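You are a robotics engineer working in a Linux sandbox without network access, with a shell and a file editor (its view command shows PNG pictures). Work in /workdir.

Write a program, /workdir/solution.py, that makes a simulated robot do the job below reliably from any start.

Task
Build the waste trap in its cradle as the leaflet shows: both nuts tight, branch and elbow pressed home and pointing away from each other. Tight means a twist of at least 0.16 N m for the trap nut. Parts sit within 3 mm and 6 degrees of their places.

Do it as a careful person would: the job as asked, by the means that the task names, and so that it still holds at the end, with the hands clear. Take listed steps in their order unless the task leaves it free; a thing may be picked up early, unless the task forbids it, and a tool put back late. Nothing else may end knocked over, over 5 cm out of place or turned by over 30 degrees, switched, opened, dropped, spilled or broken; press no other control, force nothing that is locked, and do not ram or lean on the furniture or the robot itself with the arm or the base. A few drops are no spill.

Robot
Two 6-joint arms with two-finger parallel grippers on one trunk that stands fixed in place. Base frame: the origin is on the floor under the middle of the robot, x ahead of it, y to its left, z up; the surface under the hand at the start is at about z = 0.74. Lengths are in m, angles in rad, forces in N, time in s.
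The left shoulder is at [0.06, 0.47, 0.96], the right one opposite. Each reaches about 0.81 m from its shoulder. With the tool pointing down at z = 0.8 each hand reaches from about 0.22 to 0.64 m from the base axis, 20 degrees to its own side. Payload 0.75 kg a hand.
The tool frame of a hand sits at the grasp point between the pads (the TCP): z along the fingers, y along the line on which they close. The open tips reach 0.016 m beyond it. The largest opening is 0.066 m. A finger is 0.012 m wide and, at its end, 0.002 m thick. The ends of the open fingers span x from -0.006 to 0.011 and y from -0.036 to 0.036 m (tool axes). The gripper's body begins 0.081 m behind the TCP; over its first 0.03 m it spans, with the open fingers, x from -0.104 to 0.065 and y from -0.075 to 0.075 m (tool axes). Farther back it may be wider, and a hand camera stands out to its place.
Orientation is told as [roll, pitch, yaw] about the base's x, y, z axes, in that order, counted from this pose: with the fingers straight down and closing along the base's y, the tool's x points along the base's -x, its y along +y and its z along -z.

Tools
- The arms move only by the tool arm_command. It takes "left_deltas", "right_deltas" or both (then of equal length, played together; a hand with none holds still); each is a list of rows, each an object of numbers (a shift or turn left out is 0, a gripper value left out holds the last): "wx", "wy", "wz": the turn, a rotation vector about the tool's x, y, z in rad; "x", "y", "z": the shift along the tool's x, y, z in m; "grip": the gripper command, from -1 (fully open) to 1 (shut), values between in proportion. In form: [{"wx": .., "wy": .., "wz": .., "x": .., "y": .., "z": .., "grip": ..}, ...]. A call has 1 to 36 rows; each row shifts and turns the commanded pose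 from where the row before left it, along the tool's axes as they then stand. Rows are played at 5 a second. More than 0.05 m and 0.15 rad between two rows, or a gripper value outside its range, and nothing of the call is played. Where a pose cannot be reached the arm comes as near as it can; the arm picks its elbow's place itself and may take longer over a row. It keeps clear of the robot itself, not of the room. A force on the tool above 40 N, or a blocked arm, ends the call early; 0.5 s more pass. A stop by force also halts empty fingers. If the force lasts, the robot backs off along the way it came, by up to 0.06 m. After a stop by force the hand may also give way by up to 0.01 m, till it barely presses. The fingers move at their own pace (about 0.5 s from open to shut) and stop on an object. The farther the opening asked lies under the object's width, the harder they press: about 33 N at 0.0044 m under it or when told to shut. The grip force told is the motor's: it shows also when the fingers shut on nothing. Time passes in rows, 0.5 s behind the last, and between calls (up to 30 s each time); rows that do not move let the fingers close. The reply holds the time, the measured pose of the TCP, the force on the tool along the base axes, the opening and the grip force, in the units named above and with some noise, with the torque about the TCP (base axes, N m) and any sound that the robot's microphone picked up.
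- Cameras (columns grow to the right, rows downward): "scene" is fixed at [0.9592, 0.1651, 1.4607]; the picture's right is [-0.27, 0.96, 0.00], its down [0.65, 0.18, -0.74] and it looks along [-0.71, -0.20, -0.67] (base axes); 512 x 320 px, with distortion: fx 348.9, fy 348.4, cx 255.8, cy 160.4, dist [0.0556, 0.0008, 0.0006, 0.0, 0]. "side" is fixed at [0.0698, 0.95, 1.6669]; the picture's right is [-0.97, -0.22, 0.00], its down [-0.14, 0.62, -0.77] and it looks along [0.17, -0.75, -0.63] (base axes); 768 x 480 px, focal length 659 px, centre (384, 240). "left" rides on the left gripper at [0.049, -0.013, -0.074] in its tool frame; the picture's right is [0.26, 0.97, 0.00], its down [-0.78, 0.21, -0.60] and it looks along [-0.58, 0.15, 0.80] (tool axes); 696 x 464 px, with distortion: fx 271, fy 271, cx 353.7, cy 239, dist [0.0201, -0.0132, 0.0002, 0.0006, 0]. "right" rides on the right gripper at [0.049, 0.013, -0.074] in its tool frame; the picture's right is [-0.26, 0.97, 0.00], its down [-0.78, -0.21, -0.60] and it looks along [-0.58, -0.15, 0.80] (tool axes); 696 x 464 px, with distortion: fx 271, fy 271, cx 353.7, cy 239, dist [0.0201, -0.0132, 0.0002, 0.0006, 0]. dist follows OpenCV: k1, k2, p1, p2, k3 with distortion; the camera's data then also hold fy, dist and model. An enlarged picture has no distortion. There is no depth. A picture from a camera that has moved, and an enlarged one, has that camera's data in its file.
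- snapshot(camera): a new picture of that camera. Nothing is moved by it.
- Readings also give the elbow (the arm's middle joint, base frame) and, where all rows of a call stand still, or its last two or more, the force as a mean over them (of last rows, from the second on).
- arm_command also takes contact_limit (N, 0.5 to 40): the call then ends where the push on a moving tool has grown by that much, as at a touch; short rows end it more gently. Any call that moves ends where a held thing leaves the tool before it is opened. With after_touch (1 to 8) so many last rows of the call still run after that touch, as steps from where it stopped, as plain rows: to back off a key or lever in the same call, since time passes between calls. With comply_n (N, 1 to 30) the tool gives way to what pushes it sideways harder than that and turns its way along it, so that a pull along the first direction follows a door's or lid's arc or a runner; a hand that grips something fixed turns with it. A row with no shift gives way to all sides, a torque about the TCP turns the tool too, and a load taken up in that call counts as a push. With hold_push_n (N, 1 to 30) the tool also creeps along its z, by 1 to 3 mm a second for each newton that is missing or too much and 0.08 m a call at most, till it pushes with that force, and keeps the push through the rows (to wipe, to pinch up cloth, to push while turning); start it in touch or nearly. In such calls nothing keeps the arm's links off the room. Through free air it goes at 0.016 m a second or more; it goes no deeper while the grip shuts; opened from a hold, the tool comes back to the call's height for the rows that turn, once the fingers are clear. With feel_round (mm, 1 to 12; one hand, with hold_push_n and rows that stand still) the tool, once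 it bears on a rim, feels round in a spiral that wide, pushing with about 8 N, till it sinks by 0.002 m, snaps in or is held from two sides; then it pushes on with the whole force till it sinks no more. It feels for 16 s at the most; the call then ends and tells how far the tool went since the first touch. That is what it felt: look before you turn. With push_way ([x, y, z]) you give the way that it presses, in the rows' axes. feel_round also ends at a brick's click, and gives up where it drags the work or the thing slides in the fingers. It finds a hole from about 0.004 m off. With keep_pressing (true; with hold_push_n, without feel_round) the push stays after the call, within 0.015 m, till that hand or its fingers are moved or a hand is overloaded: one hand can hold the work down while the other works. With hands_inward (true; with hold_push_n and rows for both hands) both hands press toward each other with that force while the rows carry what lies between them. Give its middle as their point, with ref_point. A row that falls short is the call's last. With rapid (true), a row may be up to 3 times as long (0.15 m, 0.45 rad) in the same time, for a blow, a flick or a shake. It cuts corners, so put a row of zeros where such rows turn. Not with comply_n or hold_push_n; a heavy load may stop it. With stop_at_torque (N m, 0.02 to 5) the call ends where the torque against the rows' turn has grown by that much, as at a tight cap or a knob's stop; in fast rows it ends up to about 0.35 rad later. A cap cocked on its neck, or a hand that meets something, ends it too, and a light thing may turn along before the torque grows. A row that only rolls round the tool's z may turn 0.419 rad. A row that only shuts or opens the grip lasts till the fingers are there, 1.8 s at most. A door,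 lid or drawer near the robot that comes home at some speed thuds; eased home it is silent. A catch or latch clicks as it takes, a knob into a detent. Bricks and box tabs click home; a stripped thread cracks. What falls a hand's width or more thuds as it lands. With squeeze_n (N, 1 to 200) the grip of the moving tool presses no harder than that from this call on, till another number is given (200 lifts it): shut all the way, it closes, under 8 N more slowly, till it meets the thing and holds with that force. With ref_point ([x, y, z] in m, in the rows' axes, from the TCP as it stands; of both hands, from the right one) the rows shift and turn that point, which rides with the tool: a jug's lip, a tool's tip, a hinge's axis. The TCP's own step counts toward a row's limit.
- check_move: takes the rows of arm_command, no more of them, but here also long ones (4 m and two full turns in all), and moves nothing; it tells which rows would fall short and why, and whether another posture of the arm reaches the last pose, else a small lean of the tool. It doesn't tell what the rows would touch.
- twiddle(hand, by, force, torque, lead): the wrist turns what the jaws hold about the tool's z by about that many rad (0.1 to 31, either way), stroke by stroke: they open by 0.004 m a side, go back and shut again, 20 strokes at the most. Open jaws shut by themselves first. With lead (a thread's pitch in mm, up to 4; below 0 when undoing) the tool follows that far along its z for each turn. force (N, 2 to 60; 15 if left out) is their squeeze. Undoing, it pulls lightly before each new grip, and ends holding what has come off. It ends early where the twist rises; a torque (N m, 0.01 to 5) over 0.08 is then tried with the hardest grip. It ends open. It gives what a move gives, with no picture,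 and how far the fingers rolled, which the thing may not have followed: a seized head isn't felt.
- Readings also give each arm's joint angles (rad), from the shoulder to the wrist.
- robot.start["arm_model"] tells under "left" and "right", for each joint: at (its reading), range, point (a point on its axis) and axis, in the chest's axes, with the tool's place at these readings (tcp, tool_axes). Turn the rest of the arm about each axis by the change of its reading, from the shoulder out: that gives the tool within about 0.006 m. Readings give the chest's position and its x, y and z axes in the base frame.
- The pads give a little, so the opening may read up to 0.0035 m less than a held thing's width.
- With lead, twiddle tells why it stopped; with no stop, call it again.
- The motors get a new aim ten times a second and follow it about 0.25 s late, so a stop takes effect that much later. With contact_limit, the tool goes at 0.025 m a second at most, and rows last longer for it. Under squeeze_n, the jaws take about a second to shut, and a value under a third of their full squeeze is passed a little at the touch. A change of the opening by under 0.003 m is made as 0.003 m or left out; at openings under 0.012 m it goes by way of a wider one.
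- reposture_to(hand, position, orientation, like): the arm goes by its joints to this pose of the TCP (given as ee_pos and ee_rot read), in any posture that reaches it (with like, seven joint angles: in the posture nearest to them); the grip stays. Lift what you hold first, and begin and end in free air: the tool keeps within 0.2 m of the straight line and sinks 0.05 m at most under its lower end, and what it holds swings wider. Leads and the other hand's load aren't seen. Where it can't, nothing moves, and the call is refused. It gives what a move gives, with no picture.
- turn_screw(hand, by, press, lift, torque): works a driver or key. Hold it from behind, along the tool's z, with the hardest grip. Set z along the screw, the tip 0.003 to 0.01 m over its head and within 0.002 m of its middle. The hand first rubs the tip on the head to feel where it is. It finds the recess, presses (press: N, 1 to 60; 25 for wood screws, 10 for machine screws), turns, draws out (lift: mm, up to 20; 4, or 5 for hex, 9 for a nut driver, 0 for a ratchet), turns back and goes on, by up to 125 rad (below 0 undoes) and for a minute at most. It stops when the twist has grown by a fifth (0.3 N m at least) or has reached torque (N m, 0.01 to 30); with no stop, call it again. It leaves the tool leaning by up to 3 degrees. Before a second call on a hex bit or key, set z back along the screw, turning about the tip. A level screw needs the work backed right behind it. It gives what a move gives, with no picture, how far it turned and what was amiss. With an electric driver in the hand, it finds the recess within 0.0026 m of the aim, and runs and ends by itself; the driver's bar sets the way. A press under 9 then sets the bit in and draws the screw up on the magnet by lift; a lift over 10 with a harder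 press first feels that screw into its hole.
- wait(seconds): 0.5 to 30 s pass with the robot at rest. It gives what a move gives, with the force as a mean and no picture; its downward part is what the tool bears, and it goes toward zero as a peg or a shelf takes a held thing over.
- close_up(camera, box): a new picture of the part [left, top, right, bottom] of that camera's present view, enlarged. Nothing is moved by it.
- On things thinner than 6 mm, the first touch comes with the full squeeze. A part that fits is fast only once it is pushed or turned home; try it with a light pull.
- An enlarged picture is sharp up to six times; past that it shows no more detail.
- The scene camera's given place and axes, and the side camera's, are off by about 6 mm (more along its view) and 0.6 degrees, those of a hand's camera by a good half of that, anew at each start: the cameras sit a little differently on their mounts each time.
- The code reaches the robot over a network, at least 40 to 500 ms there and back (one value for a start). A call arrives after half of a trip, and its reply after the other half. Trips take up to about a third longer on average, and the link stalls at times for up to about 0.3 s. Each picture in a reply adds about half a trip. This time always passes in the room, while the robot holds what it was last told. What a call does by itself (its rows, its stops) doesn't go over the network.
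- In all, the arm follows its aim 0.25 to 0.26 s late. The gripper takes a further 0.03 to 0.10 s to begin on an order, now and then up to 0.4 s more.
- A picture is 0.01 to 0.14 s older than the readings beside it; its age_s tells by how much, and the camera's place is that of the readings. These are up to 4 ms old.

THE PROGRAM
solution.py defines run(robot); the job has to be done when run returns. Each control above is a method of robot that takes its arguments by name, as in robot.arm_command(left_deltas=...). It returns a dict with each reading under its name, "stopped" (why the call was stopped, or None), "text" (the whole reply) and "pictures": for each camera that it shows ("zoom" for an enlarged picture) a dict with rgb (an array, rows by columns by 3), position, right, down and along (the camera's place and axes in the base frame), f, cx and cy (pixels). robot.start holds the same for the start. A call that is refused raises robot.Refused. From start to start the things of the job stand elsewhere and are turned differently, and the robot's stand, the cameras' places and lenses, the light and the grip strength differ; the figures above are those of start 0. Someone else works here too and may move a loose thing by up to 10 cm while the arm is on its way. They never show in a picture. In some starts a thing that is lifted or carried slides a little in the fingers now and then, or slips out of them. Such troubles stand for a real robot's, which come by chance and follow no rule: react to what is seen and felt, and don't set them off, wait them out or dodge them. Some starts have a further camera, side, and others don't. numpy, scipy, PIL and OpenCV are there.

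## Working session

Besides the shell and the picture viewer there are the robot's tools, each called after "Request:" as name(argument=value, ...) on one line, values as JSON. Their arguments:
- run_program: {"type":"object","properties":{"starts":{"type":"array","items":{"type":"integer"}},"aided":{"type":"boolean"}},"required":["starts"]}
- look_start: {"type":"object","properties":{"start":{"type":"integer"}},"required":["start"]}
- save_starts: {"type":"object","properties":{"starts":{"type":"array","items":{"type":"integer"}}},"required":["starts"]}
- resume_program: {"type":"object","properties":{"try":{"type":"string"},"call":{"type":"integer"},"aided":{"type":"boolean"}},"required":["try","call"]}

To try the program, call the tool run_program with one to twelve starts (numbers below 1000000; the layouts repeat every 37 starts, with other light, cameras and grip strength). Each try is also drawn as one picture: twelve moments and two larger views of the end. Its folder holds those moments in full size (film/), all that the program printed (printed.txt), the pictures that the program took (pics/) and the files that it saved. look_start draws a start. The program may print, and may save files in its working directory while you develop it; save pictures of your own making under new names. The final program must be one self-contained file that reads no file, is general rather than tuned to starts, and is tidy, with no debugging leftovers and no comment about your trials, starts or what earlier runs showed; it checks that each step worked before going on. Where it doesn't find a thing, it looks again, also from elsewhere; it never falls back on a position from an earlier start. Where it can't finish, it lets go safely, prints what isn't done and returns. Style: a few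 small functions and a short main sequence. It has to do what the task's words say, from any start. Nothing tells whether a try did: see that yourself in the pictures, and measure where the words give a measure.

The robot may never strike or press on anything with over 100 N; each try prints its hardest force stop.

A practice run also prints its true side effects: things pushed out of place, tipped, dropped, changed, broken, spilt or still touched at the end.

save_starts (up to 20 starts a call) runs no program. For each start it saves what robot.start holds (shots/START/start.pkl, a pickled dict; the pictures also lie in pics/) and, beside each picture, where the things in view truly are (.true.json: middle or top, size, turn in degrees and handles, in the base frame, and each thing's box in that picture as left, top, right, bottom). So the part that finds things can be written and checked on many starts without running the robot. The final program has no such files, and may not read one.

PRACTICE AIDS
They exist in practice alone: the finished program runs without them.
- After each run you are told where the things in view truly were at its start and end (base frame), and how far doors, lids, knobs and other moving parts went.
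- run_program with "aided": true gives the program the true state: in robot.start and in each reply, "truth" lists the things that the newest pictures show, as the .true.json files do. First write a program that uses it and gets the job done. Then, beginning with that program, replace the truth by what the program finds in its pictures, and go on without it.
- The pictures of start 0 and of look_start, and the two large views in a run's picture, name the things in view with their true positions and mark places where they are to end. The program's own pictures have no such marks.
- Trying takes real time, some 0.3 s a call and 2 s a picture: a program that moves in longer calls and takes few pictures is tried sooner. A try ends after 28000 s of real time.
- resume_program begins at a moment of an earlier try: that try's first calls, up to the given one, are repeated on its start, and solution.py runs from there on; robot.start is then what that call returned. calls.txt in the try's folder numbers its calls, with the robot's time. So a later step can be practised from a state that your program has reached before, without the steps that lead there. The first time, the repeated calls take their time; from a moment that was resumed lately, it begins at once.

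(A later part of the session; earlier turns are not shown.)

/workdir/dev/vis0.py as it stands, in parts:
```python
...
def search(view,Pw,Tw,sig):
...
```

```bash
cd /workdir; cat src/60*.py src/70*.py
```

```text
# ---------------------------------------------------------------- finding the parts

ANY_TURN = pose(Rotation.random(5000, random_state=0).as_matrix())
WIDE = (90, 0, 606, 344)
BEND_BELLY = box_points((-22, -60, -70), (22, 60, -38))


def resting(view, shape, point, floor, turns):
    """Poses of a shape that rests at a height with its middle in line with a point."""
    heights = floor - ((shape.skin[::4] - shape.middle) @ turns[:, 2, :3].T).min(0)
    return shift(view.ground(view.project(point), heights)) @ turns @ shift(-shape.middle)


def outline_guesses(view, shape, point, floor, blob):
    """The resting poses whose outlines agree best with a blob."""
    poses = resting(view, shape, point, floor, ANY_TURN if shape in (BRANCH, ELBOW) else ANY_TURN[:1500])
    facing = shift(view.eye) @ swing(Z, point - view.eye)
    cell = 4 * MM / norm(point - view.eye)
    local = apply(inv(facing) @ poses, shape.skin)
    u, v = np.moveaxis(np.int32(local[..., :2] / local[..., 2:] / cell + 18).clip(0, 35), -1, 0)
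    outlines = np.zeros((len(poses), 36, 36), bool)
    outlines[np.arange(len(poses))[:, None], u, v] = True
    outlines = np.float32(ndimage.binary_closing(outlines, np.ones((1, 2, 2)))).reshape(len(poses), -1)
    moves, cells = np.mgrid[-4:5, -4:5].reshape(2, -1).T, np.mgrid[-17.5:18, -17.5:18].reshape(2, -1).T
    rays = np.insert((moves[:, None] + cells) * cell, 2, 1, axis=-1)
    seen = np.float32(view.sample(blob, apply(facing, rays)))
    shared = outlines @ seen.T
    overlap = shared / (outlines.sum(1)[:, None] + seen.sum(1) - shared)
    return [Thing(shape, shift(facing[:3, :2] @ moves[overlap[i].argmax()] * 4 * MM) @ poses[i])
            for i in np.argsort(-overlap.max(1))[:60]]


def identify(bench, view, point, red):
    """Which part makes the blob at a point, and how it lies."""
    def rated(thing, score):
        covered = (view.cover(thing) & blob).sum() / max(blob.sum(), 1)
        return thing, score * min(covered / .85, 1) * min(view.share(thing, known) / .8, 1) * bench.bears(thing)

    found, known = blobs(bench, view, red), bench.things()
    if not found:
        return None
    point, blob = min(found, key=lambda blob: norm(blob[0] - point))
    floor = np.interp(box_distance(apply(inv(bench.bend.at), point)[:2], *FIXTURES[0, :, :2]), (-.03, .02), (BOARD, TABLE))
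    for lying in (False, True):
        results = []
        for shape in [shape for shape in bench.missing(*bench.loose) if (shape is WASHER) == red]:
            if lying:
                guesses = best_of([result for guess in outline_guesses(view, shape, point, floor, blob)
                                   for result in view.slide(guess, .006, known, (-.12, 0, .12))], 10)
            else:
                guesses = view.slide(Thing(shape, resting(view, shape, point, floor, np.eye(4)[None])[0]), .06, known)
                guesses += [result for guess, _ in guesses for result in view.slide(guess, .02, known)]
            results += [rated(*view.refine(guess, known)) for guess, _ in guesses]
        results += [rated(*view.orient(view.track(thing, known)[0], known)) for thing, _ in best_of(results, 1 + 3 * lying)]
        for thing, score in best_of(results, 1):
            log('identify', lying, point, [(NAMES[t.shape], round(c, 2)) for t, c in best_of(results, 4)])
            if score > (.55 if lying else .63):
                return thing
    return None


def blobs(bench, view, red):
    """Pale or red patches over the table that nothing known explains: their places and pixels."""
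    pixels = np.dstack(np.meshgrid(*map(np.arange, view.free.shape[::-1])))
    ground = view.ground(pixels, BOARD)
    ahead, across, _ = np.moveaxis(apply(inv(bench.bend.at), ground), -1, 0)
    area = ((ground - view.eye) @ view.at[:3, 2] / view.f) ** 2
    mask = np.uint8(view.red if red else view.pale) & (np.abs(across) < .47) & (ahead > -.26)
    mask &= view.ground(pixels, PLATFORM[1][2])[..., 0] > PLATFORM[1][0] + .008
    labels = cv2.connectedComponents(mask)[1]
    beyond, cut = (np.bincount(labels.ravel(), weights.ravel())[labels] for weights in (
        area * (ahead > .2), 1 - cv2.erode(view.free, np.ones((3, 3)))))
    mask &= ~((beyond > np.where(cut > 0, 5e-4, 6e-3)) & (ahead > .14))
    cv2.fillConvexPoly(mask, view.hull(apply(bench.bend.at, BEND_BELLY)), 0)
    for thing in bench.things():
        mask &= 1 - view.cover(thing, 3 * MM)
    count, labels = cv2.connectedComponents(mask if red else cv2.morphologyEx(mask, cv2.MORPH_OPEN, np.ones((3, 3))))
    sizes = np.bincount(labels.ravel(), area.ravel(), count)
    return [(view.ground(pixels[labels == i].mean(0), BOARD + .025), np.uint8(labels == i))
            for i in 1 + np.argsort(-sizes[1:]) if sizes[i] > (1.5e-4 if red else 5e-4)]


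def relook(bench, arm, thing, span=.03):
    """Corrects a thing's pose from a new picture. Tells whether it is there, or None if it is hidden."""
    view, others = arm.look(thing.skin, span * .7 + .006), bench.around(thing)
    if view.share(thing, others) < .3:
        return None
    seen, score = view.track(thing, others, span)
    if span > .025 and bench.bears(thing):
        seen, score = view.orient(seen, others)
    there = is_real(view, seen, score) and bool(bench.bears(seen) or not bench.bears(thing))
    log('relook', NAMES[thing.shape], there, '%.2f' % score, (seen.middle - thing.middle) * 1e3, seen.middle * 1e3); draw(view, [seen], 'relook')
    if there:
        thing.at = steadied(seen, thing.at)
    return there


def follow(bench, arm):
    """Tells whether the trap is seen. If the loose board has slid, all that is known is shifted along with it."""
    trap = Thing(joined(bench.bend, *bench.built), bench.bend.at)
    others = bench.newest + ([Thing(arm.load.shape, arm.tool @ arm.load.at)] if arm.load else [])
    for span in (.03, .1):
        view = arm.look(trap.skin, span)
        places = [view.ground(view.project(guess.middle), trap.middle[2]) for guess, _ in view.slide(trap, span, others)]
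        seen, score = best_of([view.fit(Thing(trap.shape, shift(place - trap.middle) @ trap.at), others,
                                        ROUGH[:5], (.02, .006)) for place in [trap.middle, *places]], 1)[0]
        moved, turned = seen.middle - trap.middle, rotvec(seen.at @ inv(trap.at))
        log('FOLLOW %.2f' % score, moved * 1e3, turned / DEG); draw(view, [seen], 'follow')
        if score > .5 and abs(moved[2]) < .006:
            for thing in bench.things() if norm(moved[:2]) > .004 else ():
                thing.at = shift(moved * [1, 1, 0]) @ about(trap.middle, turn(Z, turned[2])) @ thing.at
            return True
    return False


def steadied(thing, before):
    """A fitted pose, set upright if it nearly is, and without a turn that leaves the shape the same."""
    axis = thing.at[:3, 2]
    if thing.shape in (LONG_PIPE, SHORT_PIPE, WASHER) and axis @ [-.3, 0, 1] < 0:
        axis = -axis
    R = thing.at if thing.shape in (BRANCH, ELBOW) else before
    R = swing(R[:3, 2], Z if angle_between(axis, Z) < 4 * DEG else axis) @ pose(R[:3, :3])
    return shift(thing.middle) @ R @ shift(-thing.shape.middle)


def is_real(view, thing, score):
    """Whether a fit is good and has its shape's colour."""
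    pixels = (view.cover(thing) & view.free) > 0
    coloured = view.red if thing.shape is WASHER else view.paleness > .35
    return bool(score > .45 and pixels.any() and coloured[pixels].mean() > .1)


def inspect(bench, spot, distance, swivel=0):
    """Looks at a spot, forgets the parts that have left it, and makes out new ones. Returns the doubtful places."""
    arm, doubts = bench.nearest_arm(spot), []
    arm.grip(OPEN)
    bench.travel(arm, bench.viewpoint(arm, spot, distance, 0, swivel))
    for thing in list(bench.loose):
        if norm(thing.middle - spot) < .1 and relook(bench, arm, thing) is False:
            bench.loose.remove(thing)
    if not bench.missing():
        return doubts
    view = arm.look(box=WIDE); draw(view, bench.things(), 'wide')
    for red in (True, False):
        for point, _ in blobs(bench, view, red):
            if norm(point - spot) < .16 and any((shape is WASHER) == red for shape in bench.missing()):
                zoom = arm.look(point + .06 * np.r_[np.eye(3), -np.eye(3)], .015)
                thing = identify(bench, zoom, point, red); draw(zoom, [thing] if thing else [], 'ident')
                if not thing:
                    doubts.append(point)
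                elif all(other.distance(thing.skin).min() > -.002 or norm(other.middle - thing.middle) > .035
                         for other in bench.things()):
                    bench.loose.append(thing)
    return doubts


def survey(bench, start, enough):
    """Looks over the bench, outward from a point and then from other sides, till enough is known."""
    for swivel, distance in ((0, .3), (40, .24), (-40, .24)):
        queue, spot = [apply(bench.bend.at, [x, y, -.085]) for x in (-.14, -.02, .1) for y in (-.3, -.1, .1, .3)], start
        while queue and not enough():
            spot = queue.pop(int(np.argmin([norm((other - spot) * [1, 2, 1]) for other in queue])))
            for point in inspect(bench, spot, distance, swivel):
                if not enough() and all(thing.distance(point) > .02 for thing in bench.things()):
                    inspect(bench, point, .2, -swivel)


def locate(bench, shape, near, suits):
    """A loose part of a shape, freshly seen. Of two, both must be found; one that lies on the work goes first."""
    for _ in range(3):
        survey(bench, near, lambda: shape not in bench.missing())
        loose = [thing for thing in bench.loose if thing.shape is shape]
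        if shape in bench.missing() or not loose:
            break
        thing = min(loose, key=lambda thing: (bench.bears(thing), not suits(thing), norm(thing.middle - near)))
        inspect(bench, thing.middle, .2)
        if thing in bench.loose:
            return thing
        near = thing.middle
    raise Trouble("it is nowhere to be seen")


def find_bend(bench):
    """Finds the bend in wide pictures of the bench, roughly."""
    for y in (.07, -.07, .2, -.2):
        spot = np.array([.47, y, .82])
        arm = bench.nearest_arm(spot)
        bench.travel(arm, bench.viewpoint(arm, spot, .33))
        view = arm.look(box=WIDE)
        guesses = [result for x in np.arange(.34, .68, .08) for y in np.arange(-.28, .3, .08) for result in
                   view.slide(Thing(BEND, shift([x, y, RIM])), .045, spins=(-.3, -.15, 0, .15, .3))]
        for guess, _ in best_of(guesses, 4):
            view = arm.look(guess.skin, .04)
            seen, score = view.track(guess)
            log('find bend', score, view.share(seen), seen.at[:3, 3]); draw(view, [seen], 'bend')
            if score > .62 and view.share(seen) > .7 and seen.at[2, 2] > .98 and abs(seen.at[2, 3] - RIM) < .03:
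                bench.bend.at = shift([*seen.at[:2, 3], RIM]) @ turn(Z, np.arctan(seen.at[1, 0] / seen.at[0, 0]))
                return
    raise Trouble("the bend is nowhere to be seen")


def calibrate(bench):
    """Finds the offsets of the joints and the true place of the bend. Tells on which side its blue band is."""
    sights, blue = [], np.zeros(2)
    for arm in bench.arms:
        backdrops = []
        for distance, tilt, swivel, roll in ((.24, 0, 0, 0), (.17, 30, 40, 0), (.17, 10, 0, 90), (.17, 10, 0, -90),
                                             (.17, 30, -40, 0), (.15, 20, 0, 0)):
            bench.travel(arm, bench.viewpoint(arm, bench.bend.middle, distance, tilt, swivel, roll))
            if len(backdrops) < 2:
                backdrops.append(arm.look(box=(150, 140, 546, 404)))
                if len(backdrops) == 2:
                    arm.find_fingers(backdrops)
            view = arm.look(bench.bend.skin, .03)
            seen, score = view.track(bench.bend, span=.04)
            log('bend', score, (seen.at[:3, 3] - bench.bend.at[:3, 3]) * 1e3)
            if score > .62:
                sights.append((arm, arm.q, inv(view.at) @ seen.at))
                adjust(bench, sights)
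                for i, y in enumerate((.045, -.045)):
                    band = apply(seen.at, [0, y, -.025])
                    blue[i] += view.sample(view.paleness, band + .024 * unit((view.eye - band) * [1, 1, 0]))
    log('blue', blue)
    if len(sights) < 6:
        raise Trouble("the bend can't be seen well enough")
    return 1 if blue[0] > blue[1] else -1


def adjust(bench, sights):
    """Sets the joint offsets and the bend's pose that agree best with all sights of it."""
    def misfit(x):
        bias, bend = dict(zip(bench.arms, x[:12].reshape(2, 6))), shift(x[12:15]) @ turn(Z, x[15])
        errors = np.array([inv(bend) @ arm.kin.tool(q + bias[arm]) @ arm.mount @ seen for arm, q, seen in sights])
        return np.r_[errors[:, :3, 3].ravel() / MM, rotvec(errors).ravel() / (.5 * DEG),
                     x[:12] / np.tile([.015, .008, .012, .04, .025, .04], 2), (x[14] - RIM) / .002]

    x = np.r_[np.zeros(12), bench.bend.at[:3, 3], 0]
    fit = least_squares(misfit, x, loss="soft_l1", x_scale=.01); x = fit.x
    if len(sights) > 10: log('calib', x * 1e3, np.sqrt(np.mean(fit.fun ** 2)))
    bench.arms[0].bias, bench.arms[1].bias = x[:12].reshape(2, 6)
    bench.bend.at = shift(x[12:15]) @ turn(Z, x[15])


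# ---------------------------------------------------------------- choosing a grasp

# A part meets its base at the point `mouth` (in the base's frame) in the pose `rest`. From there it slides
# down by `depth`, and is then screwed or pressed down by `home`.
Seat = collections.namedtuple("Seat", "base mouth depth home rest", defaults=[0, np.eye(4)])
# A grasp is the tool's pose in the part's frame; `swing` is how far it can turn the part.
Grasp = collections.namedtuple("Grasp", "arm at width wrist cost swing", defaults=[1, 0, 0])
CRAMPED = 20  # the cost of a way on which the hand may brush something

AROUND = turn(Z, np.arange(0, 360, 15) * DEG)
BACK = shift(-.045 * Z)
SPARE = .016
PAD, TIP = np.array([[3, 0, 5], [4, 0, 16]]) * MM
STATIONS = {  # round stretches that the pads can hold: middle, axis, diameter, turns about the axis
    LONG_PIPE: [((0, 0, 84), Z, 40, AROUND), ((0, 0, 62), Z, 40, AROUND)], SHORT_PIPE: [((0, 0, 53), Z, 40, AROUND)],
    WASHER: [], NUT: [((0, 0, 15), Z, 56, AROUND)],
    BRANCH: [((0, 0, 12), Z, 50, AROUND), ((0, 0, 32), Z, 46, AROUND), ((0, 0, 57), Z, 52, AROUND)],
    ELBOW: [((0, 0, 12), Z, 50, AROUND), ((35, 0, 46), X, 48, AROUND), ((3, 0, 33), Z, 45, AROUND[::12]),
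            ((8, 0, 38), Z, 45, AROUND[::12])]}
WALLS = {WASHER: [(22.2, 3.7, 3.6)], NUT: [(23.5, 17, 7.2)]}  # walls to pinch: radius, the tips' height, thickness
STEM = apply(AROUND[::2, None], [[.02, 0, -.006], [.02, 0, -.018]]).reshape(-1, 3)  # a pipe just under a part


def opening(width):
    return min(width + SPARE, OPEN)


def tips_at(point, tilts):
    """Leaning tool poses that have the fingertips' lowest corner at a point."""
    return shift(point) @ leaning(tilts) @ shift(-TIP - np.outer(np.tanh(4 * tilts), X) * 2.5 * MM)


@functools.cache
def grasps(shape):
    """For each width at which a part can be held: the tool poses for it, in the part's frame."""
    families = []
    for middle, axis, width, turns in STATIONS[shape]:
        tools = (shift(np.multiply(middle, MM)) @ swing(Z, axis) @ turns[:, None]
                 @ leaning(np.arange(-180, 180, 7.5) * DEG) @ shift(-PAD)).reshape(-1, 4, 4)
        families.append((width * MM, tools[shape.distance(apply(tools, hand_points((width + 2) * MM))).min(1) > 0]))
    for radius, height, thickness in np.multiply(WALLS.get(shape, []), MM):
        pinches = np.concatenate([tips_at([0, y, height], np.arange(-30, 46, 7.5) * DEG) for y in (radius, -radius)])
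        families.append((thickness, (AROUND[:, None] @ pinches).reshape(-1, 4, 4)))
    for back in (0, .004, .008, .012, .024, .036):
        families = [(width, tools[shape.distance(apply(tools, hand_points(opening(width)) - back * Z)).min(1) > .0025])
                    for width, tools in families]
    return families


def pitch(grasp):
    return np.arctan2(-grasp[..., 2, 0], -grasp[..., 2, 2])


def trouble_of(bench, arm, stages, gap, target, skip=(), wrists=(1, -1)):
    """For series of tool poses (stages x options): how awkward each is, and the wrist's better bend."""
    ease = np.array([arm.kin.ease(stages, wrist).min(0) for wrist in wrists])
    cost = np.where(ease.max(0) > .15, 3 * (1 - ease.max(0).clip(0, 1.2) / 1.2) ** 2, np.inf)
    for stage in stages[:2]:
        reached = np.isfinite(cost)
        if reached.any():
            room = bench.clearance(stage[reached], hand_points(gap), skip, slack=.008)
            cost[reached] += np.where(room > -.01, ((.012 - room).clip(0) / .009) ** 2 + CRAMPED * (room < -.002), np.inf)
    reached = np.isfinite(cost)
    cameras = stages[0][reached] @ arm.mount
    _, down, along = apply(inv(cameras), target).T
    cost[reached] += 1.5 * bench.shaded(cameras[:, :3, 3], target, skip) + 8 * (-down / along - .45).clip(0, .5)
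    return cost, np.array(wrists)[ease.argmax(0)]


def blindness_cost(arm, shape, grasp, width):
    """Makes a grasp dearer in which the fingers or the part hide the pipe that it is to go on."""
    view = View(arm.lens, grasp @ arm.mount, arm.blind_spots(grasp, width))
    seen = np.mean((view.sample(view.free, STEM) > 0) & ~shape.hides(STEM, view.eye))
    return 5 * max(.5 - seen, 0) + CRAMPED * (seen < .2)


def novelty_cost(bench, tools):
    """Makes the grasps dearer that were tried on this part before."""
    return sum(2 * (norm(rotvec(tools @ inv(tried)), axis=1) < 25 * DEG) for tried in bench.tried_grasps)


def placing(bench, arm, grasp, width, seat, skip=()):
    """For grasps: how awkward the best way to the seat is, with the tool's pose at its mouth and the wrist's bend."""
    mouth = apply(seat.base.at, seat.mouth)
    tools = (shift(mouth) @ AROUND[:, None] @ seat.rest @ grasp).reshape(-1, 4, 4)
    depth, skip = (0, (*skip, seat.base)) if width < .005 else (seat.depth, skip)
    deep = shift(-depth * Z) @ tools
    cost, wrist = trouble_of(bench, arm, np.array([deep, deep @ BACK, shift(.02 * Z) @ tools]), opening(width),
                             mouth - depth * Z, skip)
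    cost = cost.reshape(len(AROUND), -1) + .5 * (1 - AROUND[:, :1, 0]) * (not np.allclose(seat.rest[:3, :3], np.eye(3)))
    best = cost.argmin(0) * len(grasp) + np.arange(len(grasp))
    return cost.min(0), tools[best], wrist[best]


def plan(bench, thing, seat):
    """The arm and grasp that suit both the part where it lies and its seat, if there are any."""
    best, least = None, np.inf
    for arm, (width, poses) in itertools.product(bench.arms, grasps(thing.shape)):
        tools = thing.at @ poses
        cost, wrist = trouble_of(bench, arm, np.array([tools, tools @ BACK, shift(.03 * Z) @ tools]), opening(width),
                                 thing.middle, (thing,))
        cost += .5 * np.hypot(1, pitch(poses) / (20 * DEG) - .6) + .6 * (pitch(poses) < 0) + 3 * (width < .01)
        shut = bench.clearance(tools, np.vstack(finger_points(width, [TIP[2]])), (thing,))
        cost += novelty_cost(bench, tools) + ((.003 - shut).clip(0) / MM) ** 2
        for i in np.flatnonzero(cost < least) if thing.shape in (BRANCH, ELBOW) and seat.depth else ():
            cost[i] += blindness_cost(arm, thing.shape, poses[i], width)
        chosen = [i for i in np.argsort(cost)[:60] if cost[i] < least]
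        if chosen:
            cost = cost[chosen] + placing(bench, arm, poses[chosen], width, seat, (thing,))[0]
            if cost.min() < least:
                i, least = chosen[cost.argmin()], cost.min()
                best = Grasp(arm, poses[i], width, wrist[i], least)
    if best: log('plan', NAMES[thing.shape], best.arm.name, 'cost %.1f' % least, 'pitch %.0f' % (pitch(best.at) / DEG), 'lean %.0f' % (angle_between((thing.at @ best.at)[:3, 2], -Z) / DEG), apply(best.at, PAD) * 1e3, best.wrist)
    return best


def shortfall(thing, seat):
    """How far a part on its base is above its final place."""
    return thing.at[2, 3] - final_place(seat)[2, 3]


def final_place(seat):
    return shift(apply(seat.base.at, seat.mouth) - (seat.depth + seat.home) * Z) @ seat.rest


def swing_plan(bench, thing, seat, angle=0):
    """The grasp from above that turns a part on its base farthest toward an angle, and can take it down."""
    best, parts, down = None, np.linspace(0, 1, int(abs(angle) / (10 * DEG)) + 2), shift(-shortfall(thing, seat) * Z)
    for arm, (width, poses) in itertools.product(bench.arms, grasps(thing.shape)[:len(STATIONS[thing.shape])]):
        poses = poses[(pitch(poses) > -.1) & (poses[:, 2, 2] < -.55) & (np.abs(poses[:, 2, 1]) < .1)]
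        tools, pads = thing.at @ turn(Z, parts * angle)[:, None] @ poses, apply(poses, PAD)
        stages = np.array([down @ tools, [tools[0] @ BACK, *tools[1:]]]).reshape(2, -1, 4, 4)
        cost = trouble_of(bench, arm, stages, opening(width), apply(down, thing.middle), (thing,), (1,))[0]
        cost = cost.reshape(len(parts), -1)
        cost[1:][np.abs(np.diff(arm.joints(tools, 1), axis=0)).max(-1) > .5] = np.inf
        cost = (np.maximum.accumulate(cost) - 4 * np.sqrt(parts)[:, None] + pitch(poses) + 10 * width
                + 60 * norm(pads[:, :2], axis=1) - 6 * pads[:, 2] + .3 * novelty_cost(bench, tools[0]))[1:]
        if cost.size and cost.min() < (best.cost if best else np.inf):
            step, i = np.unravel_index(cost.argmin(), cost.shape)
            best = Grasp(arm, poses[i], width, 1, cost.min(), parts[step + 1] * angle)
    if best: log('swing', NAMES[thing.shape], best.arm.name, '%.0f of %.0f' % (best.swing / DEG, angle / DEG), 'pitch %.0f' % (pitch(best.at) / DEG), '%.1f' % best.cost, apply(best.at, PAD) * 1e3)
    return best


def poke_plan(bench, base, height, gap, drop, rider):
    """The way for both fingertips down along a part from a height; one is to meet the rider's high side."""
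    poses = (AROUND[:, None] @ tips_at(height * Z, np.arange(0, 46, 7.5) * DEG)).reshape(-1, 4, 4)
    tools, best = base.at @ poses, None
    for arm in bench.arms:
        stages = np.array([shift(-drop * Z) @ tools, tools, tools @ BACK])
        cost = trouble_of(bench, arm, stages, gap, rider.middle, (base, rider), (1,))[0]
        cost += 2 * pitch(poses) - 5 * np.abs(tools[:, :3, 1] @ rider.at[:3, 2])
        if cost.min() < (best.cost if best else np.inf):
            best = Grasp(arm, poses[cost.argmin()], gap - SPARE, 1, cost.min())
    if best: log('poke', best.arm.name, 'pitch %.0f' % (pitch(best.at) / DEG), '%.1f' % best.cost)
    return best


def spare_seats(bench, thing):
    """Free places on the board for a part, upright or lying (as it does, unless on its head); the handiest first."""
    spots = np.array([[x, y, BOARD - RIM] for x in np.arange(-.16, .09, .02) for y in np.arange(-.3, .31, .02)])
    places = apply(bench.bend.at, spots)
    room = bench.distance(places[:, None] + apply(AROUND[:, None], [[.025, 0, .007], [.05, 0, .007]]).reshape(-1, 3))
    spots = spots[np.argsort(norm(places[:, :2] - [.33, 0], axis=1) + (room.min(1) < .0065))]
    lying = pose(thing.at[:3, :3]) if abs(thing.at[2, 2]) < .85 else turn(X, np.pi / 2)
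    lying = turn(Z, np.pi - np.arctan2(lying[1, 2], lying[0, 2])) @ lying
    lying = shift([*-apply(lying, thing.shape.middle)[:2], -apply(lying, thing.shape.skin)[:, 2].min()]) @ lying
    return [Seat(bench.bend, spot, 0, 0, rest) for rest in (np.eye(4), lying) for spot in spots[:24:4]]
```

```bash
cd /workdir; cat src/80*.py
```

```text
# ---------------------------------------------------------------- picking and placing

def standoff(bench, arm, tool, wrist):
    """A tool pose drawn back till no part is beside or between the fingers, as far as there is room."""
    x, y, z = apply(inv(tool), np.vstack([thing.skin for thing in bench.things()])).T
    nearest = z[(np.abs(x - .005) < .02) & (np.abs(y) < .046) & (z > -.08)].min(initial=-.003)
    tools = tool @ shift(np.outer(np.linspace(-.045, nearest - .042, 6), Z))
    room = bench.clearance(tools, hand_points(OPEN))
    free = (arm.kin.ease(tools, wrist) > .1) & (room > min(room[0], .01) - .003)
    return tools[np.flatnonzero(free).max(initial=0)]


def reach(bench, thing, planner):
    """Sets the open fingers about a part, planning anew till it is seen to lie as expected. Returns the grasp."""
    for _ in range(5):
        grasp = planner()
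        if not grasp:
            raise Trouble("no hand can get at it")
        arm, planned = grasp.arm, thing.at @ grasp.at
        arm.grip(opening(grasp.width))
        bench.travel(arm, arm.joints(standoff(bench, arm, planned, grasp.wrist), grasp.wrist))
        watch(bench, arm, thing, .03)
        change = inv(planned) @ thing.at @ grasp.at
        if norm(change[:3, 3]) < .012 and norm(rotvec(change)) < 9 * DEG:
            break
    else:
        raise Trouble("it looks different from each side")
    bench.tried_grasps.append(planned)
    move_to(arm, thing.at @ grasp.at @ shift(-.022 * Z))
    watch(bench, arm, thing)
    move_to(arm, thing.at @ grasp.at @ shift(-.004 * (grasp.width < .01) * Z))
    align(bench, thing, grasp)
    return grasp


def watch(bench, arm, thing, span=.012):
    if relook(bench, arm, thing, span) is False and relook(bench, arm, thing, 2 * span) is False:
        raise Trouble("it is no longer where it was")


def move_to(arm, T):
    if norm(rotvec(inv(arm.tool) @ T)) > 20 * DEG:
        raise Trouble("it does not lie as it seemed to")
    if not arm.glide(arm.line(T, .006)):
        raise Trouble("the hand met something")


def align(bench, thing, grasp):
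    """Corrects the fingers till they are seen at their place about a part."""
    arm, within = grasp.arm, np.array([2, 2, .55] if grasp.width < .01 else [2.5, 2.5, 2.5]) * MM
    for attempt in range(14):
        relook(bench, arm, thing, .012)
        miss = apply(grasp.at, TIP) - apply(inv(thing.at) @ arm.tool, TIP)
        log('  miss', miss * 1e3)
        if (np.abs(miss) < within * (1 + attempt / 12)).all():
            return
        if norm(miss) < .007:
            arm.nudge(thing.at @ grasp.at, apply(arm.tool, TIP))
        elif attempt < 3:
            move_to(arm, thing.at @ grasp.at)
        else:
            break
    raise Trouble("the fingers do not get to their place")


def clasp(grasp, squeeze=200):
    grasp.arm.grip(0, squeeze_n=squeeze); st(grasp.arm, 'shut')
    if not max(grasp.width - .009, .001) < grasp.arm.gap < 1.06 * grasp.width + .003:
        raise Trouble("the fingers did not close on it")


def let_go(bench, arm):
    """Opens the fingers and draws them clear. From a pinch they open wide, which frees a tip that is wedged in."""
    pinch, arm.load = arm.gap < .012, None
    arm.grip(.029 if pinch else opening(arm.gap + .002))
    clear = shift(.05 * Z) @ arm.tool if pinch else standoff(bench, arm, arm.tool, arm.wrist)
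    arm.glide(arm.line(clear, .005), free=False); log('clear', (arm.tool[:3, 3] - clear[:3, 3]) * 1e3)


def carried(arm):
    """The load where it is now."""
    if arm.gap < .001:
        arm.load = None
        raise Trouble("it has slipped out of the fingers")
    return Thing(arm.load.shape, arm.tool @ arm.load.at)


def sight(bench, arm, *points):
    """Corrects the load's pose in the hand from a picture that also shows some points. Returns the picture."""
    load = carried(arm)
    view, others = arm.look(np.vstack([load.skin, *points]), .015), bench.around(load)
    results = [view.fit(load, others)]
    for angle in np.array([0, -12, 12, -25, 25]) * DEG if results[0][1] < .62 else ():
        pivot = arm.tool @ about(PAD, turn(Y, angle)) @ inv(arm.tool)
        seen, score = view.track(Thing(load.shape, pivot @ load.at), others, .012)
        results.append((seen, score - .04))
    load, score = best_of(results, 1)[0]
    log('  load %.2f' % score, 'gap', arm.gap, (inv(arm.tool) @ load.at - arm.load.at)[:3, 3] * 1e3, load.at[:2, 2] / DEG)
    if not points: draw(view, [load], 'sight', bench)
    if score > .38:
        arm.load.at = inv(arm.tool) @ load.at
    return view


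def sightings(bench, arm, seat):
    """Yields, picture after picture, where the load and the seat's mouth are. The base may be mostly hidden."""
    nuts = [part for part in bench.built if part.shape is NUT and seat.base.distance(part.middle) < .02]
    base, others = Thing(joined(seat.base, *nuts), seat.base.at), bench.around(seat.base, *nuts)
    while True:
        view = sight(bench, arm, apply(base.at, seat.mouth) + WASHER.skin - .02 * Z)
        load = carried(arm)
        seen, score = view.fit(base, [load, *others], freedom=(.001, .005))
        if score < .8:
            farther, better = view.fit(base, [load, *others], ROUGH, (.005, .02))
            seen, score = (farther, better) if better > score + .08 else (seen, score)
        log('  base %.2f' % score, apply(seen.at - seat.base.at, seat.mouth) * 1e3, seen.at[:2, 2] / DEG); draw(view, [load, seen], 'sight', bench)
        if score > .4 and abs(apply(seen.at - seat.base.at, seat.mouth)[2]) < .007:
            base = seen
        yield load, apply(base.at, seat.mouth)


def draw_in(bench, arm):
    """Brings a load that hangs near the table's edge in over the board, as far as the way is free."""
    place = apply(inv(bench.bend.at), carried(arm).middle)
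    way = bench.bend.at[:3, :3] @ (place.clip([-.14, -.27, -1], [1, .27, 1]) - place)
    tools = shift(np.outer(np.linspace(0, 1, 12), way + .25 * norm(way) * Z)) @ arm.tool
    room = bench.clearance(tools, np.vstack([hand_points(arm.gap), arm.load.skin]))
    free = np.logical_and.accumulate((room > min(room[0], .012) - .003) & (arm.kin.ease(tools, arm.wrist) > .1))
    inside = tools[np.flatnonzero(free).max(initial=0)]
    log('DRAW IN', way * 1e3, free.sum(), room * 1e3)
    if norm(inside - arm.tool) > .02:
        arm.glide(arm.line(inside))


def pick(bench, thing, seat):
    """Lifts a loose part in a grasp that suits a seat. Returns the arm."""
    grasp = reach(bench, thing, lambda: plan(bench, thing, seat))
    arm = grasp.arm
    clasp(grasp)
    bench.loose.remove(thing)
    arm.load = Thing(thing.shape, inv(arm.tool) @ thing.at)
    arm.glide(arm.line(shift(.03 * Z) @ arm.tool))
    draw_in(bench, arm)
    sight(bench, arm)
    log('FREE', apply(inv(arm.load.at), finger_points(0, [TIP[2]]))[..., 2].min() * 1e3)
    if thing.shape is WASHER and apply(inv(arm.load.at), finger_points(0, [TIP[2]]))[..., 2].min() < .0022:
        raise Trouble("it is pinched too deep to go over the pipe")
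    return arm


def carry(bench, arm, seats):
    """Brings the load over the handiest of some seats, and returns that seat."""
    ways = [placing(bench, arm, inv(arm.load.at)[None], arm.gap, seat) for seat in seats]
    i = np.argmin([cost[0] + .5 * i for i, (cost, _, _) in enumerate(ways)])
    (cost,), (tool,), (wrist,) = ways[i]
    if not np.isfinite(cost):
        raise Trouble("it can't be brought to its seat as it is held")
    log('carry', i, cost, wrist, 'lean %.0f' % (angle_between(tool[:3, 2], -Z) / DEG), 'yaw %.0f' % (yaw_of(tool @ arm.load.at) / DEG))
    bench.travel(arm, arm.joints(shift(.024 * Z) @ tool, wrist))
    return seats[i]


def lower(bench, arm, seat):
    """Guides the load onto its base by sight and down along it. If a few pushes don't start it, it is lifted clear
    and aimed anew. A washer is only started and slides on by itself; if it tips in the fingers, it has caught."""
    pushes, lifting, soft = 0, False, arm.load.shape is WASHER
    for attempt, (load, mouth) in zip(range(40), sightings(bench, arm, seat)):
        lip = (load.at @ inv(seat.rest))[:3, 3]
        aside, height = norm((lip - mouth)[:2]), lip[2] - mouth[2]
        over = shift(mouth - lip) @ about(lip, swing(load.at[:3, 2], Z)) @ arm.tool
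        if not attempt or not pushes and height > .0005:
            lifting, hanging = False, arm.load.at[:3, 2]
        caught = lifting or soft and angle_between(hanging, arm.load.at[:3, 2]) > (1.2 + attempt / 20) * DEG
        log('lower', (lip - mouth) * 1e3, ((arm.aim - arm.q) * 1e3).round(), 'tip %.1f' % (angle_between(hanging, arm.load.at[:3, 2]) / DEG))
        if soft and pushes and not caught and aside < .0016 and height < min(-.0028 + .0003 * pushes, -.0017):
            return
        if not soft and height < -.0035 and aside < min(-height, .006):
            arm.glide(arm.line(shift(-seat.depth * Z) @ over, .004), free=False)
            return
        if height > .009 or aside > .005:
            arm.glide(arm.line(shift((.006 if height > .009 else .012) * Z) @ over, .004), free=height > .002)
            pushes = 0
        elif pushes < 4 and not caught and aside < (.003 if height < -.001 else .0016 if pushes else .0011):
            arm.nudge(shift(min(height - .002, -.002 if soft else -.004) * Z) @ over, lip)
            pushes += 1
        else:
            arm.nudge(shift(.0025 * Z) @ over, lip)
            pushes, lifting = 0, caught or pushes > 3
    raise Trouble("it does not find its seat")


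def put_down(bench, arm, seats):
    """Sets the load on the board, as a loose part."""
    seat = carry(bench, arm, seats)
    sight(bench, arm)
    load = carried(arm)
    level = about(load.middle, swing(load.at[:3, :3] @ seat.rest[2, :3], Z))
    arm.glide(arm.line(shift((BOARD - apply(level, load.skin)[:, 2].min()) * Z) @ level @ arm.tool, .004), free=False)
    st(arm, 'put down'); log((carried(arm).skin[:, 2].min() - BOARD) * 1e3)
    bench.loose.append(carried(arm))
    let_go(bench, arm)


def free_hands(bench):
    """Leaves the hands empty and clear of the work."""
    for arm in bench.arms:
        with contextlib.suppress(Trouble):
            if arm.load:
                arm.glide(arm.line(shift(.03 * Z) @ arm.tool, .006), free=False)
                put_down(bench, arm, spare_seats(bench, carried(arm)))
        with contextlib.suppress(Trouble):
            if not is_parked(arm):
                let_go(bench, arm)
                bench.steer(arm, parking(arm))


def relay(bench, thing):
    """Moves a part to where it is easier to take."""
    seats = spare_seats(bench, thing)
    plans = [plan(bench, thing, seat) for seat in seats]
    i = np.argmin([grasp.cost + .5 * i if grasp else np.inf for i, grasp in enumerate(plans)])
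    log('RELAY', i, seats[i].mouth)
    put_down(bench, pick(bench, thing, seats[i]), seats[i:] + seats[:i])


def bring(bench, shape, seat):
    """Finds a part and sets it on its base, by way of the board if no single grasp will do."""
    def handy(part):
        grasp = plan(bench, part, seat)
        return bool(grasp) and grasp.cost < CRAMPED

    for relays_left in (2, 1, 0):
        thing = locate(bench, shape, apply(seat.base.at, seat.mouth), handy)
        if handy(thing) or not relays_left:
            break
        relay(bench, thing)
    arm = pick(bench, thing, seat)
    carry(bench, arm, [seat])
    follow(bench, arm)
    lower(bench, arm, seat); st(arm, 'down')
    bench.newest = [carried(arm)]
    let_go(bench, arm)


def spot_on_seat(bench, arm, shape, seat, yaw):
    """The part that a picture shows somewhere on its way down the base, or None."""
    turns = AROUND if shape is ELBOW else [turn(Z, yaw)]
    poses = np.array([shift(final_place(seat)[:3, 3] + height * Z) @ T for T in turns
                      for height in np.arange(-.001, seat.depth + seat.home + .004, .006)])
    view, others = arm.look(apply(poses, shape.skin[::9]).reshape(-1, 3), .015), bench.around(seat.base, *bench.newest)
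    seen = best_of([view.fit(Thing(shape, at), [seat.base, *others], ROUGH, (.004, lean))
                    for at in poses for lean in ((.01, .3) if shape is WASHER else (.1,))], 1)[0][0]
    seen, score = view.orient(seen, [seat.base, *others])
    log('SEAT', NAMES[shape], '%.2f' % score, (seen.at - final_place(seat))[:2, 3] * 1e3, 'short %.1f' % (shortfall(seen, seat) * 1e3), seen.at[:2, 2] / DEG, 'yaw %.1f' % (yaw_of(inv(seat.rest) @ seen.at) / DEG)); draw(view, [seen], 'seat', bench)
    there = is_real(view, seen, score - .05) and shortfall(seen, seat) > -.008
    return Thing(shape, steadied(seen, seen.at)) if there else None


def on_seat(bench, shape, seat):
    """Looks for a part on its base, if need be from several sides. One that only lies on top counts as loose.
    The branch's spigot is believed only where it was expected, or where it is seen twice."""
    yaws, found, trap_seen = [yaw_of(thing.at) for thing in bench.newest], None, False
    for swivel in (0, 45, -45):
        target = apply(final_place(seat), shape.middle) + (seat.depth + seat.home) / 2 * Z
        arm = bench.nearest_arm(target)
        arm.grip(OPEN)
        bench.travel(arm, bench.viewpoint(arm, target, .19, 20, swivel))
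        trap_seen |= follow(bench, arm)
        seen = spot_on_seat(bench, arm, shape, seat, yaws[0] if yaws else 0)
        if seen:
            found = seen
            if shape is not BRANCH or any(abs(wrap(yaw - yaw_of(seen.at))) < 20 * DEG for yaw in yaws):
                break
            yaws.append(yaw_of(seen.at))
    if not found and not trap_seen:
        raise Trouble("the trap is no longer where it was")
    bench.newest = []
    if found:
        high_side = shortfall(found, seat) + .021 * norm(found.at[:2, 2])
        seated = norm((found.at - final_place(seat))[:2, 3]) < .01 and high_side < seat.depth + seat.home - .0015
        (bench.newest if seated else bench.loose).append(found)
    return found if bench.newest else None


# ---------------------------------------------------------------- finishing a part on its base

def yaw_of(T):
    return np.arctan2(T[1, 0], T[0, 0])


def arc(arm, thing, angle, drop=0):
    """Joint angles that swing the tool about a part's upright axis."""
    parts = np.linspace(0, 1, int(abs(angle) / .12) + 2)[1:]
    return arm.joints(shift(-drop * parts[:, None] * Z) @ about(thing.at[:3, 3], turn(Z, angle * parts)) @ arm.tool)


def sink(bench, thing, seat):
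    """Tells whether a part is down. If not, it is taken again and eased down."""
    if shortfall(thing, seat) < .004:
        return True
    grasp = reach(bench, thing, lambda: swing_plan(bench, thing, seat))
    clasp(grasp)
    grasp.arm.glide(grasp.arm.line(shift((seat.home - shortfall(thing, seat)) * Z) @ grasp.arm.tool, .004), free=False)
    let_go(bench, grasp.arm)
    return False


def shove(bench, washer, seat):
    """Tells whether a washer is down. If not, a fingertip on either side of the pipe pushes it there."""
    if shortfall(washer, seat) < .007:
        return True
    pipe, top = seat.base, apply(inv(seat.base.at), washer.skin)[:, 2].max()
    drop = top - (seat.mouth[2] - seat.depth) - .008
    arm = reach(bench, pipe, lambda: poke_plan(bench, pipe, top + .004, .044, drop, washer)).arm
    start = arm.tool
    for depth in (*np.arange(.014, drop, .02), drop):
        arm.glide(arm.line(shift(-depth * Z) @ start, .004), free=False); st(arm, 'shoved')
        if arm.tool[2, 3] > start[2, 3] - depth + .005:
            break
    let_go(bench, arm)
    return False


def stroke(arm, path, twists):
    """Turns a nut along a path. Tells whether it met a firm twist; `twists` gathers the readings of free running."""
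    for piece in np.array_split(path, (len(path) + 6) // 7):
        whole = arm.glide(piece, free=False, stop_at_torque=.22)
        twist = arm.reply[arm.name + "_moment"][2]
        log('   piece', whole, twist, arm.gap)
        if not whole or twist > np.median(twists or [.2]) + .22:
            return whole or "torque" in (arm.reply["stopped"] or "")
        twists.append(twist)
    return False


def tighten(bench, nut, seat):
    """Screws a nut down, stroke by stroke, till it is deep on its thread and firm in two strokes running."""
    if shortfall(nut, seat) > seat.home + .006:
        return sink(bench, nut, seat)
    grasp = reach(bench, nut, lambda: swing_plan(bench, nut, seat, -240 * DEG))
    arm, twists, firm, first = grasp.arm, [], 0, shortfall(nut, seat)
    for _ in range(int(10 * np.pi / -grasp.swing) + 4):
        clasp(grasp, 15)
        angle = max(grasp.swing, -35 * DEG) if firm else grasp.swing
        path = np.vstack([arm.q, arc(arm, nut, angle, -.003 * angle / (2 * np.pi))])
        firm = firm + 1 if stroke(arm, path[1:], twists) else 0
        done = norm(path - arm.q, axis=1).argmin()
        st(arm, 'stroke %d/%d h %.1f firm %d' % (done, len(path), (nut.at[2, 3] - RIM) * 1e3, firm))
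        if firm > 1 and shortfall(nut, seat) < max(.0045, first - .0055):
            let_go(bench, arm)
            return True
        arm.grip(OPEN)
        arm.glide(path[done::-1])
        align(bench, nut, grasp)
    raise Trouble("it does not get tight")


def twist(bench, thing, seat):
    """Tells whether a part on its pipe points the right way. If not, it is turned as far as one grasp allows."""
    miss = yaw_of(seat.rest @ inv(thing.at))
    if abs(miss) < 3 * DEG:
        return True
    grasp = reach(bench, thing, lambda: swing_plan(bench, thing, seat, miss))
    clasp(grasp)
    before = grasp.arm.tool
    grasp.arm.glide(arc(grasp.arm, thing, grasp.swing), free=False)
    thing.at = thing.at @ turn(Z, rotvec(grasp.arm.tool @ inv(before))[2]); st(grasp.arm, 'twisted %.1f' % (rotvec(grasp.arm.tool @ inv(before))[2] / DEG))
    let_go(bench, grasp.arm)
    return False


def press(arm):
    """Pushes harder and harder till a snap is heard, or with all that the arm gives. Tells whether the hand held."""
    start = arm.tool[2, 3]
    for force in (8, 14, 18, 22, 26, 30):
        arm.push(force); st(arm, 'press %d' % force)
        snapped, slipped = "snap" in arm.reply["text"], arm.tool[2, 3] < start - .035
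        if snapped or slipped or arm.reply["stopped"]:
            break
    arm.relax()
    return snapped or not slipped


def press_home(bench, thing, seat):
    """Aims the branch or the elbow and presses it home: the elbow in the grip, the branch with the tips in its bore."""
    if not twist(bench, thing, seat):
        return False
    if thing.shape is BRANCH:
        arm = reach(bench, thing, lambda: poke_plan(bench, thing, .068, .028, .016, thing)).arm
        try:
            pressed = press(arm)
        finally:
            arm.grip(.012)
            arm.glide(arm.line(shift(.05 * Z) @ arm.tool, .005), free=False)
    else:
        grasp = reach(bench, thing, lambda: swing_plan(bench, thing, seat))
        clasp(grasp)
        pressed = press(grasp.arm)
        let_go(bench, grasp.arm)
    thing = on_seat(bench, thing.shape, seat)
    return pressed and thing and shortfall(thing, seat) < .003 and abs(yaw_of(inv(seat.rest) @ thing.at)) < 4.5 * DEG
```

```bash
cd /workdir; cat src/90*.py; cat dev/rec.py dev/g.py
```

```text
# ---------------------------------------------------------------- the job

def install(bench, shape, seat, finish):
    """Brings a part to its seat and finishes it there; each further try goes by what is seen on the seat."""
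    bench.tried_grasps, troubles = [], collections.Counter()
    for attempt in range(16):
        try:
            thing = on_seat(bench, shape, seat) if attempt else None
            if not thing:
                bring(bench, shape, seat)
            elif finish(bench, thing, seat):
                bench.newest = []
                bench.built.append(Thing(shape, final_place(seat)))
                save_state(bench, NAMES[shape])
                return bench.built[-1]
        except Trouble as trouble:
            log('TROUBLE', NAMES[shape], trouble); print('trouble', NAMES[shape], trouble)
            troubles[str(trouble)] += 1
            if troubles[str(trouble)] > 3:
                raise
            free_hands(bench)
    raise Trouble("it does not stay in its place")


def build(bench):
    """Follows the leaflet: pipes, washers, nuts, branch, elbow. The long pipe goes over the blue band."""
    find_bend(bench)
    side = calibrate(bench); save_state(bench, 'calibrated')
    ways, lengths = (side, -side), (.105, .072)
    pipes = [install(bench, shape, Seat(bench.bend, .045 * way * Y, .03), sink)
             for shape, way in zip((LONG_PIPE, SHORT_PIPE), ways)]
    for pipe, length in zip(pipes, lengths):
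        install(bench, WASHER, Seat(pipe, length * Z, length - .03), shove)
    for pipe, length in zip(pipes, lengths):
        install(bench, NUT, Seat(pipe, length * Z, length - .0475, .0094, shift(-.0195 * Z)), tighten)
    for shape, pipe, length, way in zip((BRANCH, ELBOW), pipes, lengths, ways):
        outward = turn(Z, yaw_of(bench.bend.at) + way * np.pi / 2)
        install(bench, shape, Seat(pipe, length * Z, .012, .008, outward), press_home)


STEPS = ["long pipe", "short pipe", "first washer", "second washer", "first nut", "second nut", "branch", "elbow"]


def run(robot):
    bench = Bench(robot)
    try:
        build(bench)
    except Trouble as trouble:
        step, *rest = STEPS[len(bench.built):]
        print(f"Not done: {step} ({trouble})", *rest, sep=", ")
    finally:
        free_hands(bench)


import pickle, time
np.set_printoptions(precision=2,suppress=True,linewidth=200)
LOG=open('log.txt','w')
def log(*a): print(*a,file=LOG,flush=True); NP[0]+=bool(a) and a[0] is not None and str(a[0])=='REFUSED'
NP=[0]
ROBOT=[None]; VIEWS=open('views.pkl','wb')
def draw(view,things,tag='',bench=None):
    im=view.rgb[...,::-1].copy(); n=ROBOT[0]._n-1-NP[0]
    for th in things:
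        P,_=view.visible(th,[o for o in things if o is not th]+([o for o in bench.around(th) if norm(o.middle-th.middle)>.015 or o.shape is not th.shape] if bench else []))
        for u in view.project(apply(th.at,P)): cv2.circle(im,tuple(np.rint(u*16).astype(int)),10,(0,255,0),-1,cv2.LINE_AA,4)
    cv2.imwrite(f'v{n:03d}_{tag}.jpg',im); log('   #',n,tag)
    pickle.dump(dict(n=n,tag=tag,at=view.at,f=view.f,centre=view.centre,tint=view.tint,free=np.packbits(view.free),things=[(NAMES.get(t.shape,'bend'),t.at) for t in things],known=[(NAMES[t.shape],t.at) for t in bench.things()] if bench else []),VIEWS); VIEWS.flush()
def save_state(b,tag=''):
    n=b.arms[0].robot._n-1-NP[0]; log('== state',n,tag)
    pickle.dump(dict(arms=[{k:(v.__dict__ if k=='kin' else v) for k,v in a.__dict__.items() if k not in('robot','load')} for a in b.arms],bend=b.bend.at,loose=[(NAMES[t.shape],t.at) for t in b.loose],built=[(NAMES[t.shape],t.at) for t in b.built]),open('state%d.pkl'%n,'wb'))
def load_state(robot,path):
    d=pickle.load(open(path,'rb')); b=Bench.__new__(Bench); b.arms=[]; S={v:k for k,v in NAMES.items()}
    for x in d['arms']:
        a=Arm.__new__(Arm); a.__dict__.update(x); a.kin=Kinematics.__new__(Kinematics); a.kin.__dict__.update(x['kin']); a.robot=robot; a.load=a.nudged=None; b.arms.append(a)
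    b.newest=[]; b.tried_grasps=[]; b.bend=Thing(BEND,d['bend']); b.loose=[Thing(S[n],T) for n,T in d['loose']]; b.built=[Thing(S[n],T) for n,T in d['built']]; return b
NAMES={LONG_PIPE:'long',SHORT_PIPE:'short',WASHER:'washer',NUT:'nut',BRANCH:'branch',ELBOW:'elbow',BEND:'bend'}
def st(arm,tag=''):
    r=arm.reply; n=arm.name
    log(tag,'t',r['t'],'tcp',arm.tool[:3,3]*1e3,'lead',((arm.aim-arm.q)*1e3).round(),'F',r[n+'_contact_force'],'M',r[n+'_moment'],'gap',r[n+'_finger_gap'],r[n+'_finger_force'],r['stopped'] or '',*[l for l in r['text'].split('\n') if 'sound' in l or 'heard' in l])
def guard(f):
    def run(robot):
        ROBOT[0]=robot
        try: f(robot)
        except Exception: import traceback; log(traceback.format_exc())
    return run
def say(r): log('   >>',[l for l in r['text'].split('\n') if not l.startswith(('left_', 'right_', 'chest', 't:'))])
run = guard(run)
```

```bash
cd /workdir; cp -r src dev/src_045pre; cat > dev/mark.py <<'EOF'
import re,glob
for f in sorted(glob.glob('/workdir/src/*.py')):
    out=[]
    for line in open(f).read().split('\n'):
        ind=re.match(r' *',line).group()
        s=line.strip()
        if s.endswith('#D'): out.append(line); continue
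        if re.match(r'(log|draw|st|save_state)\(',s) or re.match(r'if [^:]*: (log|draw)\(',s) or s.startswith('if routes[-1][0] < -.004'):
            out.append(line+'  #D'); continue
        m=re.search(r'; (log|draw|st|save_state)\(',line)
        if m:
            out.append(line[:m.start()]); out.append(ind+line[m.start()+2:]+'  #D'); continue
        out.append(line)
    open(f,'w').write('\n'.join(out))
EOF
python3 dev/mark.py; grep -n '#D' src/*.py | cut -c1-140; grep -n ';' src/*.py | grep -v '#D' | grep -v '"""' | cut -c1-170
```

```text
src/40_arm.py:79:            log('REFUSED', refusal, self.q, aim)  #D
src/40_arm.py:88:            log('JUMP', self.q, q, self.reply["stopped"])  #D
src/40_arm.py:106:                log('STOP', self.reply['stopped'], [l for l in self.reply['text'].split('\n') if not l.startswith(('left_'
src/40_arm.py:204:        log('fingers', best.x, best.cost)  #D
src/50_bench.py:79:        if routes[-1][0] < -.004: r = max(routes, key=lambda route: route[0]); log('ROUTE', np.array([r[0] for r in route
src/60_finding.py:57:            log('identify', lying, point, [(NAMES[t.shape], round(c, 2)) for t, c in best_of(results, 4)])  #D
src/60_finding.py:93:    log('relook', NAMES[thing.shape], there, '%.2f' % score, (seen.middle - thing.middle) * 1e3, seen.middle * 1e3); dr
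src/60_finding.py:109:        log('FOLLOW %.2f' % score, moved * 1e3, turned / DEG); draw(view, [seen], 'follow')  #D
src/60_finding.py:145:    draw(view, bench.things(), 'wide')  #D
src/60_finding.py:151:                draw(zoom, [thing] if thing else [], 'ident')  #D
src/60_finding.py:198:            log('find bend', score, view.share(seen), seen.at[:3, 3]); draw(view, [seen], 'bend')  #D
src/60_finding.py:219:            log('bend', score, (seen.at[:3, 3] - bench.bend.at[:3, 3]) * 1e3)  #D
src/60_finding.py:226:    log('blue', blue)  #D
src/60_finding.py:242:    if len(sights) > 10: log('calib', x * 1e3, np.sqrt(np.mean(fit.fun ** 2)))  #D
src/70_planning.py:114:    if best: log('plan', NAMES[thing.shape], best.arm.name, 'cost %.1f' % least, 'pitch %.0f' % (pitch(best.at) / DEG
src/70_planning.py:142:    if best: log('swing', NAMES[thing.shape], best.arm.name, '%.0f of %.0f' % (best.swing / DEG, angle / DEG), 'pitch
src/70_planning.py:156:    if best: log('poke', best.arm.name, 'pitch %.0f' % (pitch(best.at) / DEG), '%.1f' % best.cost)  #D
src/80_handling.py:55:        log('  miss', miss * 1e3)  #D
src/80_handling.py:69:    st(grasp.arm, 'shut')  #D
src/80_handling.py:80:    log('clear', (arm.tool[:3, 3] - clear[:3, 3]) * 1e3)  #D
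src/80_handling.py:101:    log('  load %.2f' % score, 'gap', arm.gap, (inv(arm.tool) @ load.at - arm.load.at)[:3, 3] * 1e3, load.at[:2, 2] /
src/80_handling.py:102:    if not points: draw(view, [load], 'sight', bench)  #D
src/80_handling.py:119:        log('  base %.2f' % score, apply(seen.at - seat.base.at, seat.mouth) * 1e3, seen.at[:2, 2] / DEG); draw(view,
src/80_handling.py:133:    log('DRAW IN', way * 1e3, free.sum(), room * 1e3)  #D
src/80_handling.py:148:    log('FREE', apply(inv(arm.load.at), finger_points(0, [TIP[2]]))[..., 2].min() * 1e3)  #D
src/80_handling.py:161:    log('carry', i, cost, wrist, 'lean %.0f' % (angle_between(tool[:3, 2], -Z) / DEG), 'yaw %.0f' % (yaw_of(tool @ ar
src/80_handling.py:177:        log('lower', (lip - mouth) * 1e3, ((arm.aim - arm.q) * 1e3).round(), 'tip %.1f' % (angle_between(hanging, arm
src/80_handling.py:202:    st(arm, 'put down'); log((carried(arm).skin[:, 2].min() - BOARD) * 1e3)  #D
src/80_handling.py:225:    log('RELAY', i, seats[i].mouth)  #D
src/80_handling.py:244:    st(arm, 'down')  #D
src/80_handling.py:258:    log('SEAT', NAMES[shape], '%.2f' % score, (seen.at - final_place(seat))[:2, 3] * 1e3, 'short %.1f' % (shortfall(s
src/80_handling.py:322:        st(arm, 'shoved')  #D
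src/80_handling.py:334:        log('   piece', whole, twist, arm.gap)  #D
src/80_handling.py:353:        st(arm, 'stroke %d/%d h %.1f firm %d' % (done, len(path), (nut.at[2, 3] - RIM) * 1e3, firm))  #D
src/80_handling.py:373:    st(grasp.arm, 'twisted %.1f' % (rotvec(grasp.arm.tool @ inv(before))[2] / DEG))  #D
src/80_handling.py:383:        st(arm, 'press %d' % force)  #D
src/90_main.py:16:                save_state(bench, NAMES[shape])  #D
src/90_main.py:19:            log('TROUBLE', NAMES[shape], trouble); print('trouble', NAMES[shape], trouble)  #D
src/90_main.py:31:    save_state(bench, 'calibrated')  #D
src/60_finding.py:241:    fit = least_squares(misfit, x, loss="soft_l1", x_scale=.01); x = fit.x
src/70_planning.py:7:# A grasp is the tool's pose in the part's frame; `swing` is how far it can turn the part.
```

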